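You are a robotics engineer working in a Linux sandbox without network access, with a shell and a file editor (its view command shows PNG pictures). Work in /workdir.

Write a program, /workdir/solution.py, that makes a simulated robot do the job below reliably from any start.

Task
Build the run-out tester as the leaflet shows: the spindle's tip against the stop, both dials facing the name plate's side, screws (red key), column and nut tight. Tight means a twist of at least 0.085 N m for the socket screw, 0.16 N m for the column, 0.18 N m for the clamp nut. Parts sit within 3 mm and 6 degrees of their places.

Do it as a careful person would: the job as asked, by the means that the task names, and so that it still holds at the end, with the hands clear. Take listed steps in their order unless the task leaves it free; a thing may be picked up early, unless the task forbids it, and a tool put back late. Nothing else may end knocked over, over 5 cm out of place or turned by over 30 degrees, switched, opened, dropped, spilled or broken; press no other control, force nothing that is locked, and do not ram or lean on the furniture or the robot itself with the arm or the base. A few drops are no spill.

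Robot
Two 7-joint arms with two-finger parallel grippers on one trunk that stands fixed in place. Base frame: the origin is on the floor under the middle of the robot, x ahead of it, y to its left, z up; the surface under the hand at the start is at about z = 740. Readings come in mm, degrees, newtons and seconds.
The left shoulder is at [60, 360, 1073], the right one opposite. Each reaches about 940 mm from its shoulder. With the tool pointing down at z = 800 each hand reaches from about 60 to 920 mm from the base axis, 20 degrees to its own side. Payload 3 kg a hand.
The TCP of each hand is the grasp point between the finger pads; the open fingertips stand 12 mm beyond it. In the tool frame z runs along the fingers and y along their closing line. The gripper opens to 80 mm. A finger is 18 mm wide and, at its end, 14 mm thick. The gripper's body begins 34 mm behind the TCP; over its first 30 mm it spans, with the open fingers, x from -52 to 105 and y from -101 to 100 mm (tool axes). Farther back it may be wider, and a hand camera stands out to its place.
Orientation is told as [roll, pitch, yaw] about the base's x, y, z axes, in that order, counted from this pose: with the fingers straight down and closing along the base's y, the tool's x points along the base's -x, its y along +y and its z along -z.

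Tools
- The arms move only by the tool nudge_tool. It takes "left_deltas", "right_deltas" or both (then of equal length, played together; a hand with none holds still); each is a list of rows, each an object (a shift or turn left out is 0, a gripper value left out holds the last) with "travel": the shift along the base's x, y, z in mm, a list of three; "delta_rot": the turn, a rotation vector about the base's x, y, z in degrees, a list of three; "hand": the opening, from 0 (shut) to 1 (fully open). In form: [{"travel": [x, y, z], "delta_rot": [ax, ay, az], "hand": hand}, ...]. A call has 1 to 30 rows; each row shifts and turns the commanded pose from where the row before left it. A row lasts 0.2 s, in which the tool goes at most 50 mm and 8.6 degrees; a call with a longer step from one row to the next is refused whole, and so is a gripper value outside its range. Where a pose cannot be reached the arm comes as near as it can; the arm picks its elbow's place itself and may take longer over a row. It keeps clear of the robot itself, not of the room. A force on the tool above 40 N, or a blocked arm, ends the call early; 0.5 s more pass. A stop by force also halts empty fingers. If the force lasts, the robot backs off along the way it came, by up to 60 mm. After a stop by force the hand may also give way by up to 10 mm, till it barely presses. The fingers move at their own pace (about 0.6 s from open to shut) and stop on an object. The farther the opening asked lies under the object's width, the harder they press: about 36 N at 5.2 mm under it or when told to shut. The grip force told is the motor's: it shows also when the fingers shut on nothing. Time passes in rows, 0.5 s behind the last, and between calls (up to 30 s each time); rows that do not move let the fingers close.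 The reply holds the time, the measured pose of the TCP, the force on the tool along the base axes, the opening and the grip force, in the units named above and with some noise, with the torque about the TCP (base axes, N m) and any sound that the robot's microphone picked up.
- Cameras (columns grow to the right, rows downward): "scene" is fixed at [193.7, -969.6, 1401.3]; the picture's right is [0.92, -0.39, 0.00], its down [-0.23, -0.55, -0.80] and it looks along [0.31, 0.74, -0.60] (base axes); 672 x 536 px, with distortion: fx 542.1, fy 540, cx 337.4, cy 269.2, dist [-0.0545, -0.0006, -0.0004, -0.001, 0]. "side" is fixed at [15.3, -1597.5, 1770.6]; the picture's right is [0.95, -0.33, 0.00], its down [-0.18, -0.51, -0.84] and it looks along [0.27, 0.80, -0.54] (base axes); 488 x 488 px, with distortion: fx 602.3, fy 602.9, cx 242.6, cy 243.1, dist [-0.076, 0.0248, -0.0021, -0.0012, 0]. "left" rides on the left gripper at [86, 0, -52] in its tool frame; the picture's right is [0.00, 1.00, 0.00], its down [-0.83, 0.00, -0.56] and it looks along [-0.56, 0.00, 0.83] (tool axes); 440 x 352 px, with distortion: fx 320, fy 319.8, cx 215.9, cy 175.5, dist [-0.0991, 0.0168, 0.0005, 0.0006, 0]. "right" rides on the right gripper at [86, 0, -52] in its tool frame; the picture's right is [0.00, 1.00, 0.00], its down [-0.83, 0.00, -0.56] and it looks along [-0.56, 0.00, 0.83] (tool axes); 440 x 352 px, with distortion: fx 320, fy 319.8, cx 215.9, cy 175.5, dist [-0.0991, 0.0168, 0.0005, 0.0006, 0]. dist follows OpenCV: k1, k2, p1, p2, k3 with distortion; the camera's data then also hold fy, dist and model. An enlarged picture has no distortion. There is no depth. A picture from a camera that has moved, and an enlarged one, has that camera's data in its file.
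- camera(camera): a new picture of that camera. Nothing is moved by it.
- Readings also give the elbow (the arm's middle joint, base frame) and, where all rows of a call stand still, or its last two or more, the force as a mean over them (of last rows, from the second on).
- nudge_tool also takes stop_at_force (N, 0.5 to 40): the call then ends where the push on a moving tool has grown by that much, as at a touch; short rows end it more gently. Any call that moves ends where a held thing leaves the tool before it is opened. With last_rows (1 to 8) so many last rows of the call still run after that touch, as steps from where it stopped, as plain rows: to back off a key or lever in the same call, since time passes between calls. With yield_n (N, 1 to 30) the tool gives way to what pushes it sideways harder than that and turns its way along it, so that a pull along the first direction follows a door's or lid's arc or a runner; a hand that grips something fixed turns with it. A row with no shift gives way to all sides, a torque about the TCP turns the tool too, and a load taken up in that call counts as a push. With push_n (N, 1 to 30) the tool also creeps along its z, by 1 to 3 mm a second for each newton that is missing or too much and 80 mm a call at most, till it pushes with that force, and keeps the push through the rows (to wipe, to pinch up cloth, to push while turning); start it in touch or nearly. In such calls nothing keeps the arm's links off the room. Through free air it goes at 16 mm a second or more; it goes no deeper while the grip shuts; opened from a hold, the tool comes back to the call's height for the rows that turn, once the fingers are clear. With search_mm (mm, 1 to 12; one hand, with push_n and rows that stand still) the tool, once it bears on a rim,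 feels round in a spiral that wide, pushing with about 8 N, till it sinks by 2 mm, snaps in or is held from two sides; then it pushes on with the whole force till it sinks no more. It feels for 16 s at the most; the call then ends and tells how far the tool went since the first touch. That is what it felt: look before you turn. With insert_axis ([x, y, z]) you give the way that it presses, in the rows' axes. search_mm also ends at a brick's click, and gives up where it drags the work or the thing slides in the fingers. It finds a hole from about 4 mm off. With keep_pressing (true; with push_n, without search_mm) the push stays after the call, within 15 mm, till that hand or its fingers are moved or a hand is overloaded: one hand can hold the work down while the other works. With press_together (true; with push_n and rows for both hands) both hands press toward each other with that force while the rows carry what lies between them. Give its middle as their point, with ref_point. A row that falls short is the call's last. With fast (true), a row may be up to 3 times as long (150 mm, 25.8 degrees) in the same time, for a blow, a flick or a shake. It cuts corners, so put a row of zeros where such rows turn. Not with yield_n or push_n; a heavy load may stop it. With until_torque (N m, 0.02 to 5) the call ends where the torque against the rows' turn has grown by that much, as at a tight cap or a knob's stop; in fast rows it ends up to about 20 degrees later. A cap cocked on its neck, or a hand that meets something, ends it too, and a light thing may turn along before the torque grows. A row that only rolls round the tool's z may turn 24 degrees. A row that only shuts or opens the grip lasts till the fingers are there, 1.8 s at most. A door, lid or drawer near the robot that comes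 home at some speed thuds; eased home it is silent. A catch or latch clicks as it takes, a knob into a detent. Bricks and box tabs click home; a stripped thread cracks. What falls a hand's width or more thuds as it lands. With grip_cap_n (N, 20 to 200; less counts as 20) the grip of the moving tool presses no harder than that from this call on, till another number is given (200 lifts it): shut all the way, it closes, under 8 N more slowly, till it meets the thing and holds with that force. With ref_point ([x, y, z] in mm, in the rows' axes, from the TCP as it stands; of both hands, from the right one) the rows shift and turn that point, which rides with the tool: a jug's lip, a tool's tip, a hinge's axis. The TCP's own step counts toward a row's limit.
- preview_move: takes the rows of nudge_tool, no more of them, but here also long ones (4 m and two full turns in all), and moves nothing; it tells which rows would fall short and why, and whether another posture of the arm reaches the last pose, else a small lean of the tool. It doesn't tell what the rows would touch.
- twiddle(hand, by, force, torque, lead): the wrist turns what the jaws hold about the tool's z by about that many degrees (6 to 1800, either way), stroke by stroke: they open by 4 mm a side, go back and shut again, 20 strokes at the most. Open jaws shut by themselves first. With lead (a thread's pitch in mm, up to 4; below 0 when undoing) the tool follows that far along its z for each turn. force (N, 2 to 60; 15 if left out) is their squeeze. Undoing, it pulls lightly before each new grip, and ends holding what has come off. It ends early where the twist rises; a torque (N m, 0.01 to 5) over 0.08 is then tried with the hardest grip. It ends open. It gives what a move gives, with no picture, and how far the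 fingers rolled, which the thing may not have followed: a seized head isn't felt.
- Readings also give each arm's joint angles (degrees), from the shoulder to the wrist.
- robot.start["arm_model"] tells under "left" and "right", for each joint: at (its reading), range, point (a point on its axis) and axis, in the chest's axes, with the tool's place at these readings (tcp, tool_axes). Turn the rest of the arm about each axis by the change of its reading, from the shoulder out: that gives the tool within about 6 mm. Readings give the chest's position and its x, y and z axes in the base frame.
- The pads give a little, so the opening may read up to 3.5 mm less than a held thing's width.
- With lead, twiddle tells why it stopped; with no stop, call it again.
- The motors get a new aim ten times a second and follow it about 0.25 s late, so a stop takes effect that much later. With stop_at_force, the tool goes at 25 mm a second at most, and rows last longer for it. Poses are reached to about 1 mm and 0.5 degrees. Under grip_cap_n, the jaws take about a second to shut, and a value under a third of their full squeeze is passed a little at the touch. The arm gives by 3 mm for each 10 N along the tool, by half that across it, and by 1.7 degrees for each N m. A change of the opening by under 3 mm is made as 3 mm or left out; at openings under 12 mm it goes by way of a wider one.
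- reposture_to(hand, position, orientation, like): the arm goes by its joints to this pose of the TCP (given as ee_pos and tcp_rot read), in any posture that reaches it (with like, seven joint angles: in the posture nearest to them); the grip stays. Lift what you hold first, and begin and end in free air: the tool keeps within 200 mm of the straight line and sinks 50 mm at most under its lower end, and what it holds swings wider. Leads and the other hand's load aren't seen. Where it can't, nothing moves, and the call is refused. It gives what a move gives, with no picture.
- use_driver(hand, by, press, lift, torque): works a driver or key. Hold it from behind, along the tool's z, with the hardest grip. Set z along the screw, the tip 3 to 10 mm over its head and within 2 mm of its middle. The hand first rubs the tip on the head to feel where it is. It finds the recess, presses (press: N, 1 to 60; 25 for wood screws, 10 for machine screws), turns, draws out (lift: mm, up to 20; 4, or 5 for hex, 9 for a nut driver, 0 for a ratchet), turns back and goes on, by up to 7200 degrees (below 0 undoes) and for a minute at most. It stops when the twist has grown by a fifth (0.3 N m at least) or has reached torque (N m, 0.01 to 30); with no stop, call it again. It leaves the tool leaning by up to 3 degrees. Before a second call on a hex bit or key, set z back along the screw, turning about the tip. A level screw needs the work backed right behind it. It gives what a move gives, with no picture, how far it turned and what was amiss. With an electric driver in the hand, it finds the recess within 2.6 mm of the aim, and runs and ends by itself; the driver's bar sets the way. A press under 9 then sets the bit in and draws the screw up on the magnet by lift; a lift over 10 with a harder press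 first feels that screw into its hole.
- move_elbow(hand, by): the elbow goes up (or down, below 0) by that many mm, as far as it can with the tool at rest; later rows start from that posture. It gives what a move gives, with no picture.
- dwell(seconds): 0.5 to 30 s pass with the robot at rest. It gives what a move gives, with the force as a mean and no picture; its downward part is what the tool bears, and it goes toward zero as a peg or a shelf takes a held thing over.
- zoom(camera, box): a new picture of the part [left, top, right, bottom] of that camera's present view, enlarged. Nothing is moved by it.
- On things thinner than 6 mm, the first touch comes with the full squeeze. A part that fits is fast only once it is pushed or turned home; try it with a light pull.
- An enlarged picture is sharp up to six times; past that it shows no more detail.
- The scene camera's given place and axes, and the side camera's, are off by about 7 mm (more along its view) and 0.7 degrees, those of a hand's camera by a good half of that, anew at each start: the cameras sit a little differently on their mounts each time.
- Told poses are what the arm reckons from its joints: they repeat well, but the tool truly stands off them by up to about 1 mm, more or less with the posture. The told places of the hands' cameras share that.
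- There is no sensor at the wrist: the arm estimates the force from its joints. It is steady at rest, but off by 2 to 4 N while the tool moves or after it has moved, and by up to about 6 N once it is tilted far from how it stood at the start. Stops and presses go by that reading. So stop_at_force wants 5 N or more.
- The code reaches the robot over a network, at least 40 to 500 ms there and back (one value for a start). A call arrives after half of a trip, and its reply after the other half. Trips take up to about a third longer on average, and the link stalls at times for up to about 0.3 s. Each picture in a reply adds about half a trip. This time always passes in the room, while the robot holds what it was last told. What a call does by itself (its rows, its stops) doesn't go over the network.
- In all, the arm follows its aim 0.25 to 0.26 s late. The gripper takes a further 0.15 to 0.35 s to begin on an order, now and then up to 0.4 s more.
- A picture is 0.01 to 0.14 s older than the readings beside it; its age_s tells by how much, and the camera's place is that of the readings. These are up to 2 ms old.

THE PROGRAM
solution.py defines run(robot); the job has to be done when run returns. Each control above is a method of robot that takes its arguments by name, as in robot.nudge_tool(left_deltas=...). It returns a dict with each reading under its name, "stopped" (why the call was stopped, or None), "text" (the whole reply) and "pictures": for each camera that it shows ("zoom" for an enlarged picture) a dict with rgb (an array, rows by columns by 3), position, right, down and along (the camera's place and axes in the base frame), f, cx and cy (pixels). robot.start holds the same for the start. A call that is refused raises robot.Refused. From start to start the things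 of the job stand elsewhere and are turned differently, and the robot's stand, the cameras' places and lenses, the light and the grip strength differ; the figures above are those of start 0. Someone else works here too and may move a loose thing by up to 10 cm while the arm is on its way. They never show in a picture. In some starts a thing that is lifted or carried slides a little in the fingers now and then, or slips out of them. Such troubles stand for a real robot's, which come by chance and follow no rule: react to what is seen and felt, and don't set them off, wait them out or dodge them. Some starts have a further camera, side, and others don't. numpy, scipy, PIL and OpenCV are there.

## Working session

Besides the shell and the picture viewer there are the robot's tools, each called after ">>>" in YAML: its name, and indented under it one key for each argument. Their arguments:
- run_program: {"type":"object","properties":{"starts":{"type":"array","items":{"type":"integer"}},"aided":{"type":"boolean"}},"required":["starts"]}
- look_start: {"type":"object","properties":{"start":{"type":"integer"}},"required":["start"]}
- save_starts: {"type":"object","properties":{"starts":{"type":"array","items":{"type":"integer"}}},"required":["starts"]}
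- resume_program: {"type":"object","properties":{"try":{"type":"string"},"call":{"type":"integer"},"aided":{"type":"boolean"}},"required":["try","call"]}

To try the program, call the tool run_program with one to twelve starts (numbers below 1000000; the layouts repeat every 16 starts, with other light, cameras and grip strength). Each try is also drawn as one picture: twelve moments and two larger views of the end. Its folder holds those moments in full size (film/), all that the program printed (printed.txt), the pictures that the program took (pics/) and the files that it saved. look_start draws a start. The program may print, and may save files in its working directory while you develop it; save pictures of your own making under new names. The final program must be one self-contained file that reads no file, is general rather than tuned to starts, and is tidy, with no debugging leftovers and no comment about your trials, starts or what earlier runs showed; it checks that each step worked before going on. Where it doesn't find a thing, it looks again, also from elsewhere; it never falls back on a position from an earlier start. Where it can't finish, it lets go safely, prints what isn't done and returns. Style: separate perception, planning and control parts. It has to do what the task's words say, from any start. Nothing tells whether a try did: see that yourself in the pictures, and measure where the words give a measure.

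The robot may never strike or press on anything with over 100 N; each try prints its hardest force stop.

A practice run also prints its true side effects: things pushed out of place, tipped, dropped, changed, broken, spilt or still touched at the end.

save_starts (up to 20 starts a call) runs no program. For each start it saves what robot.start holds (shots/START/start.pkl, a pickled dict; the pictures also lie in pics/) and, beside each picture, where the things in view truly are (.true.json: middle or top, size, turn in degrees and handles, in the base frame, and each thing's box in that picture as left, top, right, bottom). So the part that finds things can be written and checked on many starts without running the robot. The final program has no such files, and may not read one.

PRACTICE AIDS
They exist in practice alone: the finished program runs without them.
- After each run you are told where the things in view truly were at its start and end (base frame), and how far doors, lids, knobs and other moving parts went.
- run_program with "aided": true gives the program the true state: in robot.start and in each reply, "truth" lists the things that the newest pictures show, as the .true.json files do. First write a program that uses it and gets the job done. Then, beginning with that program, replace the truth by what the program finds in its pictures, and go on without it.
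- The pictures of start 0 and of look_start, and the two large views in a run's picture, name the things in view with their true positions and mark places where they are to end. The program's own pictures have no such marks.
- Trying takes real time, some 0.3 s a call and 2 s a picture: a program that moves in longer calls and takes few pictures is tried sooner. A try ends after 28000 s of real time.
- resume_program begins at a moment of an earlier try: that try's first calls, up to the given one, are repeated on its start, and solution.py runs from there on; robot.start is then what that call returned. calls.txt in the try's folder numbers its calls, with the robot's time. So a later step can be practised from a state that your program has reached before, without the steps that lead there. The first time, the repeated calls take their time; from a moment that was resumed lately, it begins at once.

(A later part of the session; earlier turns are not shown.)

View /tmp/m.png

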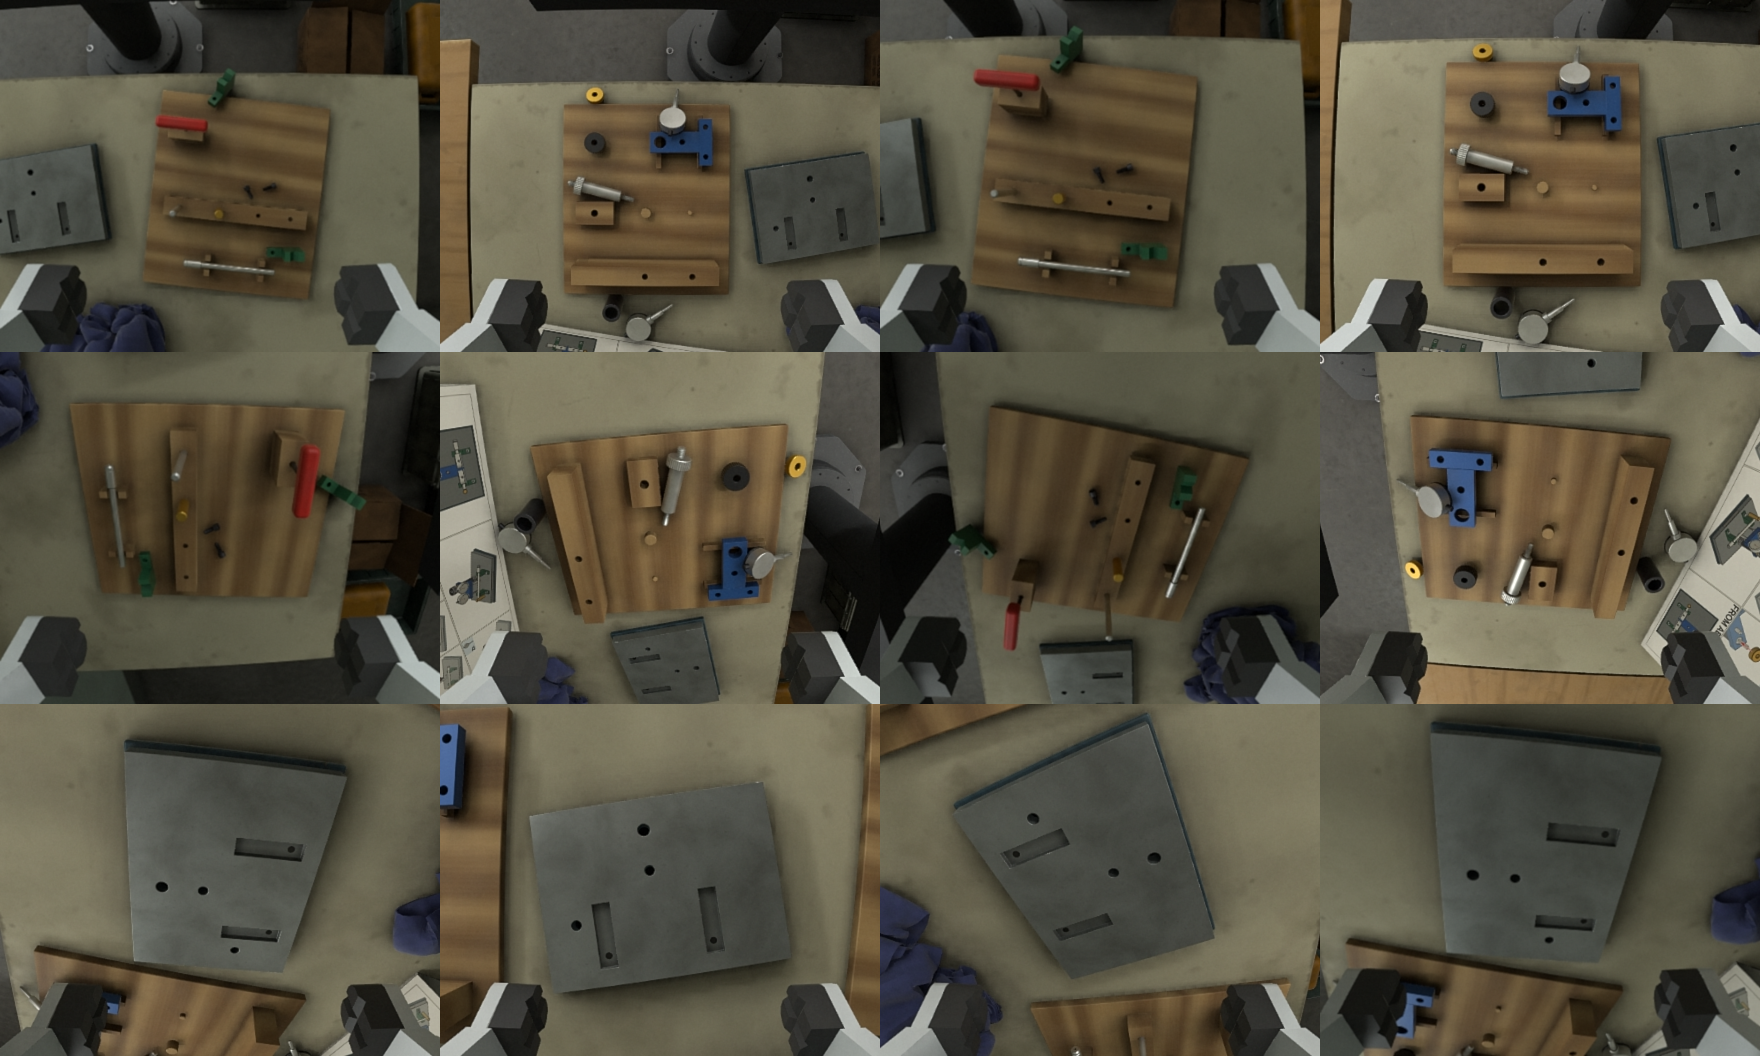

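```bash
cd /workdir; ls; ls src dev runs shots | head -80; wc -l src/* dev/*.py
```

```text
dev
pics
runs
shots
solution.py
src
start0
dev:
build.py
collect.py
lib.py
measure.py
mini.py
mont.py
mount0.pkl

runs:
002_start0
003_start0
004_start0
005_start1
006_start1
006_start2
006_start4
007_start16
007_start17
007_start18
007_start19
007_start20
007_start21
007_start22
007_start23
008_start24
008_start25
008_start26
008_start27
008_start28
008_start29
008_start30
008_start31

shots:
0
1
10
11
12
13
14
15
2
3
4
5
6
7
8
9

src:
00_head.py
10_geometry.py
30_view.py
50_kinematics.py
70_control.py
    9 src/00_head.py
  201 src/10_geometry.py
  142 src/30_view.py
   79 src/50_kinematics.py
   64 src/70_control.py
    6 dev/build.py
   36 dev/collect.py
   22 dev/lib.py
  124 dev/measure.py
   32 dev/mini.py
   17 dev/mont.py
  732 total
```

```bash
cd /workdir; cat src/00_head.py src/10_geometry.py src/30_view.py
```

```text
"""Builds the run-out tester with two arms and their hand cameras."""

import itertools
from dataclasses import dataclass, field

import cv2
import numpy as np
from scipy.spatial import ConvexHull, cKDTree
from scipy.spatial.transform import Rotation
# ======================================================================================
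# Geometry: poses are 4 x 4 matrices, lengths millimetres, angles degrees
# ======================================================================================

X, Y, Z = np.eye(3)


def unit(v):
    v = np.asarray(v, float)
    return v / np.maximum(np.linalg.norm(v, axis=-1, keepdims=True), 1e-12)


def turn(axis, degrees):
    """The rotation matrix of a turn about an axis."""
    return cv2.Rodrigues(unit(axis) * np.radians(degrees))[0]


def rotvec(R):
    return Rotation.from_matrix(R).as_rotvec(degrees=True)


def angle_between(a, b):
    return float(np.degrees(np.arccos(np.clip(unit(a) @ unit(b), -1, 1))))


def pose(p=(0, 0, 0), R=None):
    T = np.eye(4)
    T[:3, 3] = p
    if R is not None:
        T[:3, :3] = R
    return T


def spin(axis, degrees):
    """The pose that is only a turn."""
    return pose(R=turn(axis, degrees))


def frame(z, x):
    """The rotation whose z axis is z and whose x axis is as near to x as can be."""
    z = unit(z)
    x = np.asarray(x, float) - z * (z @ x)
    if np.linalg.norm(x) < 1e-6:
        x = np.cross(z, X if abs(z[0]) < 0.9 else Y)
    x = unit(x)
    return np.column_stack([x, np.cross(z, x), z])


def inverse(T):
    return pose(-T[:3, :3].T @ T[:3, 3], T[:3, :3].T)


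def apply(T, points):
    return np.asarray(points, float) @ T[:3, :3].T + T[:3, 3]


def shifted(T, d):
    """The pose moved by d along the base's axes."""
    return pose(T[:3, 3] + d, T[:3, :3])


def twisted(T, step, about):
    """The pose moved by step[:3] and turned by step[3:] (radians) about a point."""
    R = cv2.Rodrigues(np.asarray(step[3:], float))[0]
    return pose(R @ (T[:3, 3] - about) + about + step[:3], R @ T[:3, :3])


def gap(A, B):
    """The distance and the angle between two poses."""
    cosine = (np.trace(A[:3, :3].T @ B[:3, :3]) - 1) / 2
    return float(np.linalg.norm(A[:3, 3] - B[:3, 3])), float(np.degrees(np.arccos(np.clip(cosine, -1, 1))))


def heading(v):
    return float(np.degrees(np.arctan2(v[1], v[0])))


class Shape:
    """A rigid thing as edges for the cameras, convex solids for sight lines, and skin points."""

    FACETS = 14

    def __init__(self, spacing):
        self.spacing = spacing
        self.points, self.tangents = np.zeros((0, 3)), np.zeros((0, 3))
        self.limb_centres, self.limb_axes, self.limb_radii = np.zeros((0, 3)), np.zeros((0, 3)), np.zeros(0)
        self.planes, self.first_plane = np.zeros((0, 4)), []
        self.skin = np.zeros((0, 3))
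        self.solid_centres = []

    @property
    def centre(self):
        return (self.skin.min(0) + self.skin.max(0)) / 2

    @property
    def radius(self):
        return float(np.linalg.norm(self.skin - self.centre, axis=1).max())

    def _steps(self, length, spacing=None, least=1):
        n = max(least, int(round(length / (spacing or self.spacing))))
        return (np.arange(n) + 0.5) / n

    def _edge(self, points, tangents):
        self.points = np.vstack([self.points, points])
        self.tangents = np.vstack([self.tangents, np.broadcast_to(tangents, np.shape(points))])

    def _solid(self, corners):
        hull = ConvexHull(corners)
        planes = np.unique(hull.equations.round(5), axis=0)
        self.first_plane.append(len(self.planes))
        self.planes = np.vstack([self.planes, planes])
        self.solid_centres.append(corners.mean(0))
        skin = [corners]
        for a, b, c in corners[hull.simplices]:
            n = int(np.ceil(max(np.linalg.norm(b - a), np.linalg.norm(c - a), np.linalg.norm(c - b)) / SKIN_STEP))
            i, j = np.nonzero(np.add.outer(np.arange(n + 1), np.arange(n + 1)) <= n)
            skin.append(a + np.outer(i / n, b - a) + np.outer(j / n, c - a))
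        skin = np.vstack([self.skin] + skin)
        keep = np.unique(np.floor(skin / (0.7 * SKIN_STEP)).astype(int), axis=0, return_index=True)[1]
        self.skin = np.vstack([skin[keep], corners])

    def line(self, a, b):
        a, b = np.asarray(a, float), np.asarray(b, float)
        self._edge(a + np.outer(self._steps(np.linalg.norm(b - a)), b - a), unit(b - a))
        return self

    def loop(self, corners):
        for a, b in zip(corners, np.roll(corners, -1, axis=0)):
            self.line(a, b)
        return self

    def circle(self, centre, radius, axis=Z):
        R = frame(axis, X)
        a = 2 * np.pi * self._steps(2 * np.pi * radius, least=12)
        self._edge(centre + radius * (np.outer(np.cos(a), R[:, 0]) + np.outer(np.sin(a), R[:, 1])),
                   np.outer(-np.sin(a), R[:, 0]) + np.outer(np.cos(a), R[:, 1]))
        return self

    def prism(self, outline, along, pieces=None):
        """An outline swept along a vector; pieces lists its convex parts by corner numbers."""
        outline = np.asarray(outline, float)
        self.loop(outline).loop(outline + along)
        for corner in outline:
            self.line(corner, corner + along)
        for piece in pieces or [range(len(outline))]:
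            corners = outline[list(piece)]
            self._solid(np.vstack([corners, corners + along]))
        return self

    def box(self, xs, ys, zs):
        return self.prism(rectangle(xs, ys, zs[0]), Z * (zs[1] - zs[0]))

    def turned(self, *sections, centre=(0, 0, 0), axis=Z):
        """Coaxial cylinders, each as (radius, from, to, chamfer at from, chamfer at to)."""
        R, centre = frame(axis, X), np.asarray(centre, float)
        a = 2 * np.pi * np.arange(self.FACETS) / self.FACETS
        ring = np.outer(np.cos(a), R[:, 0]) + np.outer(np.sin(a), R[:, 1])
        for radius, z0, z1, c0, c1 in sections:
            rims = [(radius - c0, z0), (radius, z0 + c0), (radius, z1 - c1), (radius - c1, z1)]
            for r, z in rims[0 if c0 else 1:4 if c1 else 3]:
                self.circle(centre + z * R[:, 2], r, axis)
            self._solid(np.vstack([centre + z * R[:, 2] + r * ring for r, z in rims]))
            along = z0 + c0 + (z1 - c1 - z0 - c0) * self._steps(z1 - c1 - z0 - c0)
            for side in (radius, -radius):
                self.limb_centres = np.vstack([self.limb_centres, centre + np.outer(along, R[:, 2])])
                self.limb_axes = np.vstack([self.limb_axes, np.tile(R[:, 2], (len(along), 1))])
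                self.limb_radii = np.append(self.limb_radii, np.full(len(along), side))
        return self

    def edges(self, eye):
        """All edge points with their tangents, the outlines of cylinders as seen from eye included."""
        ray = eye - self.limb_centres
        ray -= self.limb_axes * np.sum(ray * self.limb_axes, axis=1, keepdims=True)
        sine = np.clip(np.abs(self.limb_radii) / (np.linalg.norm(ray, axis=1) + 1e-9), 0, 1)[:, None]
        ray = unit(ray)
        limbs = (self.limb_centres + np.abs(self.limb_radii)[:, None] * sine * ray
                 + self.limb_radii[:, None] * np.sqrt(1 - sine ** 2) * np.cross(self.limb_axes, ray))
        return np.vstack([self.points, limbs]), np.vstack([self.tangents, self.limb_axes])

    def hides(self, points, eye, shrink=0.15):
        """Which points lie in or behind this shape as seen from eye."""
        normals = self.planes[:, :3].astype(np.float32)
        depth = -(points.astype(np.float32) @ normals.T + (self.planes[:, 3] + shrink).astype(np.float32))
        slope = (eye - points).astype(np.float32) @ normals.T
        slope[np.abs(slope) < 1e-6] = 1e-6
        t = depth / slope
        enter = np.maximum.reduceat(np.where(slope < 0, t, 0), self.first_plane, axis=1)
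        leave = np.minimum.reduceat(np.where(slope > 0, t, 1), self.first_plane, axis=1)
        return (leave > enter).any(axis=1)

    def distance(self, points):
        """A lower bound of the points' distance from the shape, negative inside."""
        d = points @ self.planes[:, :3].T + self.planes[:, 3]
        return np.maximum.reduceat(d, self.first_plane, axis=1).min(axis=1)


SKIN_STEP = 4.0


def rectangle(xs, ys, z):
    return np.array([[xs[0], ys[0], z], [xs[1], ys[0], z], [xs[1], ys[1], z], [xs[0], ys[1], z]], float)
# ======================================================================================
# Perception: pictures, and the fit of a shape's edges to them
# ======================================================================================

class View:
    """One picture with its camera. mount corrects the camera's told place, in its own axes."""

    def __init__(self, picture, mount=None):
        self.rgb = np.asarray(picture["rgb"])
        u, _, vt = np.linalg.svd(np.column_stack([picture["right"], picture["down"], picture["along"]]))
        self.told = pose(picture["position"], u @ vt)
        self.place(np.eye(4) if mount is None else mount)
        self.f = np.array([picture["f"], picture.get("fy", picture["f"])], float)
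        self.c = np.array([picture["cx"], picture["cy"]], float)
        self.dist = np.asarray(picture.get("dist", np.zeros(5)), float)
        self.size = np.array(self.rgb.shape[1::-1])
        self.tones = np.sqrt(cv2.GaussianBlur(self.rgb.astype(np.float32), (0, 0), 0.7) + 6) * 16
        self.blockers = []

    def place(self, mount):
        self.T = self.told @ mount
        self.eye = self.T[:3, 3]

    def project(self, points):
        """Pixel positions of base-frame points; points behind the camera land far outside."""
        q = (points - self.eye) @ self.T[:3, :3]
        z = np.maximum(q[..., 2], 1e-3)
        x, y = q[..., 0] / z, q[..., 1] / z
        if self.dist.any():
            k1, k2, p1, p2, _ = self.dist
            r2 = np.minimum(x * x + y * y, 1.5)
            g = 1 + r2 * (k1 + r2 * k2)
            x, y = x * g + 2 * p1 * x * y + p2 * (r2 + 2 * x * x), y * g + p1 * (r2 + 2 * y * y) + 2 * p2 * x * y
        return np.stack([x, y], axis=-1) * self.f + self.c - PIXEL_ORIGIN

    def rays(self, pixels):
        K = np.array([[self.f[0], 0, self.c[0]], [0, self.f[1], self.c[1]], [0, 0, 1]])
        pixels = np.asarray(pixels, float).reshape(-1, 1, 2) + PIXEL_ORIGIN
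        xy = cv2.undistortPoints(pixels, K, self.dist)[:, 0]
        return unit(np.column_stack([xy, np.ones(len(xy))]) @ self.T[:3, :3].T)

    def on_level(self, pixels, z):
        """Where the sight lines of pixels meet a level plane."""
        rays = self.rays(pixels)
        return self.eye + rays * ((z - self.eye[2]) / np.minimum(rays[:, 2], -1e-3))[:, None]

    def inside(self, pixels, margin=0):
        return ((pixels >= margin) & (pixels <= self.size - 1 - margin)).all(axis=-1)

    def scale(self, point):
        """Pixels per millimetre at a point."""
        return self.f[0] / max((point - self.eye) @ self.T[:3, 2], 1.0)

    def blocked(self, points, others=()):
        """Which points are hidden by the robot's fingers or by other (shape, pose) pairs."""
        hidden = np.zeros(len(points), bool)
        if len(points):
            middle = points.mean(0)
            spread = np.linalg.norm(points - middle, axis=1).max()
            sight = unit(self.eye - middle)
            for shape, T, shrink in [(s, T, -0.8) for s, T in self.blockers] + [(s, T, 0.5) for s, T in others]:
                off = apply(T, shape.centre) - middle
                if np.linalg.norm(off - sight * max(off @ sight, 0)) < spread + shape.radius:
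                    back = inverse(T)
                    hidden |= shape.hides(apply(back, points), apply(back, self.eye), shrink)
        return hidden

    def outline(self, shape, T, others=(), stride=1):
        """The visible edge points of a shape: their places, pixels and normals in the picture."""
        eye = apply(inverse(T), self.eye)
        points, tangents = shape.edges(eye)
        points, tangents = points[::stride], tangents[::stride]
        seen = ~shape.hides(points, eye) & (np.abs(np.sum(unit(eye - points) * tangents, axis=1)) < 0.96)
        points, tangents = apply(T, points[seen]), tangents[seen] @ T[:3, :3].T
        pixels = self.project(points)
        along = unit(self.project(points + 0.1 * tangents) - pixels)
        keep = self.inside(pixels, 3)
        keep[keep] = ~self.blocked(points[keep], others)
        return points[keep], pixels[keep], along[keep, ::-1] * (1, -1)

    def contrast(self, pixels, normals, reach, step):
        """Edge strength along the normals, from -reach to reach steps, and across them."""
        offsets = np.arange(-reach - 1, reach + 2) * step
        across = normals[:, ::-1] * (1, -1)
        image = self.tones if step <= 1 else cv2.GaussianBlur(self.tones, (0, 0), 0.5 * step)
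        lanes = []
        for side in (-1, 0, 1):
            at = (pixels + across * side * max(step, 1))[:, None] + offsets[None, :, None] * normals[:, None]
            at = at.astype(np.float32)
            lanes.append(cv2.remap(image, at[..., 0], at[..., 1], cv2.INTER_LINEAR, borderMode=cv2.BORDER_REPLICATE))
        mean = sum(lanes) / 3
        along = colour_norm(mean[:, 2:] - mean[:, :-2])
        crosswise = colour_norm(lanes[2] - lanes[0])[:, 1:-1]
        return along, crosswise


PIXEL_ORIGIN = 0.5


def colour_norm(d):
    """The size of a colour difference, with hue counting more than brightness."""
    grey = d.mean(axis=-1)
    return np.sqrt(grey ** 2 + 1.5 * ((d - grey[..., None]) ** 2).sum(axis=-1))


class Matches:
    """The picture edges that lie near a shape's edge points in one view."""

    def __init__(self, view, shape, T, reach_px, others=(), stride=1):
        self.view = view
        points, self.pixels, self.normals = view.outline(shape, T, others, stride)
        self.local = apply(inverse(T), points)
        self.count = len(points)
        if self.count:
            self.step = max(1.0, reach_px / 8)
            reach = int(np.ceil(reach_px / self.step)) + 1
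            strength, crosswise = view.contrast(self.pixels, self.normals, reach, self.step)
            before, middle, after = strength[:, :-2], strength[:, 1:-1], strength[:, 2:]
            peak = (middle >= before) & (middle > after)
            fine = 0.5 * (before - after) / np.minimum(before - 2 * middle + after, -1e-6)
            self.offsets = (np.arange(1 - reach, reach) + np.clip(fine, -0.5, 0.5)) * self.step
            clean = np.maximum(middle - 0.7 * crosswise[:, 1:-1] - 1.0, 0)
            self.quality = peak * clean ** 2 / (clean ** 2 + EDGE_CONTRAST ** 2) * (0.7 + 0.3 * clean / (clean + 25))

    def residuals(self, T, width):
        """For each point: the way to the likeliest edge in pixels, and the weight of that edge."""
        moved = np.sum((self.view.project(apply(T, self.local)) - self.pixels) * self.normals, axis=1)
        ways = self.offsets - moved[:, None]
        weights = self.quality / (1 + (ways / width) ** 2) ** 2
        best = weights.argmax(axis=1)[:, None]
        return np.take_along_axis(ways, best, 1)[:, 0], np.take_along_axis(weights, best, 1)[:, 0]

    def jacobian(self, T, about):
        """How the points move along their normals with a small shift and turn of the shape."""
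        points = apply(T, self.local)
        q = (points - self.view.eye) @ self.view.T[:3, :3]
        n = self.normals * self.view.f / q[:, 2:]
        g = np.column_stack([n, -np.sum(n * q[:, :2], axis=1) / q[:, 2]]) @ self.view.T[:3, :3].T
        return np.hstack([g, np.cross(points - about, g)])


EDGE_CONTRAST = 5.0
```

```bash
cd /workdir; cat src/50_kinematics.py src/70_control.py dev/collect.py dev/lib.py dev/build.py
```

```text
# ======================================================================================
# Planning: what the arms can reach
# ======================================================================================

DOWN = np.diag([-1.0, 1.0, -1.0])       # the tool with its fingers straight down, at yaw 0


def tool_rotation(yaw, pitch=0.0):
    """Fingers down, turned by yaw; a pitch above 0 raises the camera's side."""
    return turn(Z, yaw) @ turn(Y, pitch) @ DOWN


def swing_and_yaw(R):
    """A tool rotation as the lean of its z axis (a rotation vector) and the yaw before that lean."""
    swing = unit(np.cross(-Z, R[:, 2])) * angle_between(-Z, R[:, 2])
    level = Rotation.from_rotvec(-swing, degrees=True).as_matrix() @ R @ DOWN
    return swing, heading(level[:, 0])


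def glide(A, B, extra_turns=0, step=48.0, turn_step=8.3, roll_step=22.0):
    """Evenly spaced poses from A (left out) to B; extra_turns picks the other way round."""
    (swing_a, yaw_a), (swing_b, yaw_b) = swing_and_yaw(A[:3, :3]), swing_and_yaw(B[:3, :3])
    roll = (yaw_b - yaw_a + 180) % 360 - 180 + 360 * extra_turns
    travel, lean = B[:3, 3] - A[:3, 3], swing_b - swing_a
    only_roll = np.linalg.norm(travel) < 1e-6 and np.linalg.norm(lean) < 1e-6
    n = int(np.ceil(max(1e-6, np.linalg.norm(travel) / step,
                        np.hypot(roll, np.linalg.norm(lean)) / (roll_step if only_roll else turn_step))))
    while True:
        s = np.arange(1, n + 1) / n
        swings = Rotation.from_rotvec(swing_a + np.outer(s, lean), degrees=True).as_matrix()
        poses = [pose(A[:3, 3] + k * travel, S @ tool_rotation(yaw_a + k * roll)) for k, S in zip(s, swings)]
        if only_roll or max(gap(a, b)[1] for a, b in zip([A] + poses, poses)) <= turn_step + 0.2:
            return poses
        n += 1


class Chain:
    """The joints of one arm. All methods work on many postures at once."""

    def __init__(self, model, chest):
        self.rest = np.array(model["at"], float)
        self.low, self.high = np.array(model["range"], float).T
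        self.points = apply(chest, model["point"])
        self.axes = unit(model["axis"]) @ chest[:3, :3].T
        u, _, vt = np.linalg.svd(np.array(model["tool_axes"], float).T)
        self.tool = chest @ pose(model["tcp"], u @ vt)

    def forward(self, q):
        """The tool poses, and the points and axes of the joints."""
        R, p = np.tile(np.eye(3), (len(q), 1, 1)), np.zeros((len(q), 3))
        points, axes = [], []
        for j, angle in enumerate(np.radians(q - self.rest).T):
            points.append(R @ self.points[j] + p)
            axes.append(R @ self.axes[j])
            K = np.cross(np.eye(3), self.axes[j])
            R = R @ (np.eye(3) + np.sin(angle)[:, None, None] * K + (1 - np.cos(angle))[:, None, None] * (K @ K))
            p = points[-1] - R @ self.points[j]
        T = np.tile(np.eye(4), (len(q), 1, 1))
        T[:, :3, :3], T[:, :3, 3] = R, p
        return T @ self.tool, np.stack(points, 1), np.stack(axes, 1)

    def follow(self, q, targets, iterations=3):
        """Small joint steps toward target poses: the new joints and what is left over in mm."""
        for _ in range(iterations + 1):
            T, points, axes = self.forward(q)
            turn_left = Rotation.from_matrix(targets[:, :3, :3] @ T[:, :3, :3].transpose(0, 2, 1)).as_rotvec()
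            error = np.hstack([(targets[:, :3, 3] - T[:, :3, 3]) / 300, turn_left])
            if _ == iterations:
                return q, 300 * np.linalg.norm(error, axis=1)
            J = np.concatenate([np.cross(axes, T[:, None, :3, 3] - points) / 300, axes], axis=2)
            room = np.minimum(q - self.low, self.high - q)
            ease = np.clip(room / 15, 0.05, 1)[:, :, None]
            step = (J * ease) @ np.linalg.solve(J.transpose(0, 2, 1) @ (J * ease) + 1e-3 * np.eye(6), error[:, :, None])
            step = np.degrees(step[:, :, 0])
            step /= np.maximum(np.abs(step).max(axis=1, keepdims=True) / 20, 1)
            q = np.clip(q + step, self.low, self.high)

    def margin(self, q):
        return np.minimum(q - self.low, self.high - q).min(axis=-1)
# ======================================================================================
# Control: the two arms
# ======================================================================================

SIDES = ("left", "right")
FULL_OPENING = 80.0
CAMERA_IN_TOOL = pose((86, 0, -52), frame((-0.5623, 0, 0.8269), Y))


class Arm:
    """One arm: its last readings and the pose that it was last told."""

    def __init__(self, side, start):
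        self.side = side
        chest = pose(start["chest position"], np.array(start["chest axes"], float).T)
        self.chain = Chain(start["arm_model"][side], chest)
        self.mount = np.eye(4)
        self.read(start)
        self.aim = self.T.copy()

    def read(self, reply):
        get = lambda name: np.array(reply[f"{self.side}_{name}"], float)
        self.T = pose(get("ee_pos"), Rotation.from_euler("xyz", get("tcp_rot"), degrees=True).as_matrix() @ DOWN)
        self.joints, self.force, self.torque = get("joint angles"), get("contact_force"), get("wrist_torque")
        self.width, self.squeeze = float(get("grip_width")), float(get("finger_force"))


class Rig:
    """The robot's controls, with the arms' state kept up to date."""

    def __init__(self, robot):
        self.robot = robot
        self.left, self.right = self.arms = [Arm(side, robot.start) for side in SIDES]

    def other(self, arm):
        return self.right if arm is self.left else self.left

    def call(self, tool, **arguments):
        reply = getattr(self.robot, tool)(**arguments)
        if "left_ee_pos" in reply:
            for arm in self.arms:
                arm.read(reply)
        return reply

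    def play(self, paths, openings=None, **options):
        """Sends {arm: poses} as rows, 30 a call; returns the last reply, which may tell of a stop."""
        length = max(len(path) for path in paths.values())
        paths = {arm: [arm.aim] + list(path) + [path[-1]] * (length - len(path)) for arm, path in paths.items()}
        for first in range(0, length, 30):
            rows = {}
            for arm, path in paths.items():
                part = path[first:first + 31]
                rows[arm.side + "_deltas"] = [
                    {"travel": (b[:3, 3] - a[:3, 3]).round(4).tolist(),
                     "delta_rot": rotvec(b[:3, :3] @ a[:3, :3].T).round(4).tolist()} for a, b in zip(part, part[1:])]
                if openings and arm in openings:
                    rows[arm.side + "_deltas"][0]["hand"] = float(np.clip(openings[arm] / FULL_OPENING, 0, 1))
                arm.aim = part[-1]
            reply = self.call("nudge_tool", **rows, **options)
            if reply["stopped"]:
                for arm in paths:
                    arm.aim = arm.T.copy()
                break
        return reply
import pickle
def view_pose(P,dist,yaw,pitch):
    R=tool_rotation(yaw,pitch); C=pose(R=R)@CAMERA_IN_TOOL
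    return pose(np.array(P,float)-C[:3,2]*dist-C[:3,3],R)
def run(robot):
    rig=Rig(robot); L,R=rig.arms; log=[]; moves=[]
    truth={}
    def note(r):
        for t in r.get('truth',[]) if isinstance(r.get('truth'),list) else r.get('truth',{}).get('things',[]):
            truth[(t['name'],tuple(t['centre']))]=t
    def find(n): return next((t for t in truth.values() if t['name']==n),None)
    note(robot.start)
    def shot(tag,goals):
        paths={a:glide(a.aim,T) for a,T in goals.items()}; q0={a:a.joints for a in goals}
        r=rig.play(paths)
        for a in goals:
            moves.append((a.side,q0[a],paths[a],a.joints,a.T,r['stopped']))
            if gap(a.T,goals[a])[0]>4: print(tag,a.side,'short',gap(a.T,goals[a]),a.joints,[l for l in r['text'].split('\n') if not l.startswith(('left_','right_','chest','t:'))][:3])
        if tag:
            for a in goals:
                if tag[0]=='B' and a.side[0]!=tag[1]: continue
                p=robot.camera(camera=a.side); note(p)
                log.append(dict(tag=tag,side=a.side,pic=p['pictures'][a.side],T=a.T,width=a.width,q=a.joints))
    shot('high',{L:view_pose((480,280,740),520,0,34),R:view_pose((480,-260,740),520,0,34)})
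    b=np.array(find('tester base')['centre'])+[0,0,11]
    k=np.array(find('guide rod')['centre']); vb=np.array([k[0]-25,k[1]+100,750])
    k=np.array(find('gauge arm')['centre']); gb=np.array([k[0]+100,k[1]-60,750])
    for tag,yaw,pitch in (('top',0,36),('s1',85,6),('s2',-85,6)):
        shot(tag,{L:view_pose(vb,420,yaw,pitch),R:view_pose(gb,430,yaw,pitch)})
    parkL,parkR=pose((450,400,1050),DOWN),pose((450,-420,1050),DOWN)
    for i,(yaw,pitch) in enumerate(((-75,0),(0,36),(75,0))):
        shot(f'Br{i}',{R:view_pose(b,260,yaw,pitch),**({L:parkL} if i==0 else {})})
    shot('',{R:parkR})
    for i,(yaw,pitch) in enumerate(((-75,0),(0,36),(75,0))):
        shot(f'Bl{i}',{L:view_pose(b,260,yaw,pitch)})
    pickle.dump(dict(log=log,moves=moves,truth=list(truth.values()),start={k:v for k,v in robot.start.items() if k!='pictures'}),open('log.pkl','wb'))
import sys, glob, pickle, json, numpy as np, cv2
def load(upto='99'):
    src=''.join(open(f).read()+'\n\n' for f in sorted(glob.glob('/workdir/src/*.py')) if f.split('/')[-1][:2]<=upto)
    open('/tmp/_sol.py','w').write(src)
    g={'__name__':'sol'}
    import types; m=types.ModuleType('sol'); sys.modules['sol']=m
    exec(compile(src,'/tmp/_sol.py','exec'),m.__dict__)
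    return m
def draw(view,items,k=2,others=(),crop=None):
    im=cv2.resize(view.rgb,None,fx=k,fy=k,interpolation=cv2.INTER_CUBIC)
    cols=[(255,0,0),(0,255,0),(0,255,255),(255,0,255),(255,255,0)]
    for i,it in enumerate(items):
        sh,T=it[:2]; col=it[2] if len(it)>2 else cols[i%5]
        _,px,n=view.outline(sh,T,others)
        for p in px:
            q=(p+.5)*k-.5; cv2.circle(im,(int(q[0]*16),int(q[1]*16)),12,col,-1,cv2.LINE_AA,4)
    return im
def grid(ims,cols,out='/tmp/m.png'):
    H=max(i.shape[0] for i in ims);W=max(i.shape[1] for i in ims)
    M=np.zeros((H*((len(ims)+cols-1)//cols),W*cols,3),np.uint8)
    for k,i in enumerate(ims): M[H*(k//cols):H*(k//cols)+i.shape[0],W*(k%cols):W*(k%cols)+i.shape[1]]=i
    cv2.imwrite(out,M[:,:,::-1])
import sys, glob
files=sorted(glob.glob('/workdir/src/*.py'))
src='\n\n'.join(open(f).read().rstrip('\n')+'\n' for f in files)
for extra in sys.argv[1:]: src+='\n\n'+open(extra).read()
open('/workdir/solution.py','w').write(src)
compile(src,'solution.py','exec'); print(len(src.splitlines()),'lines')
```

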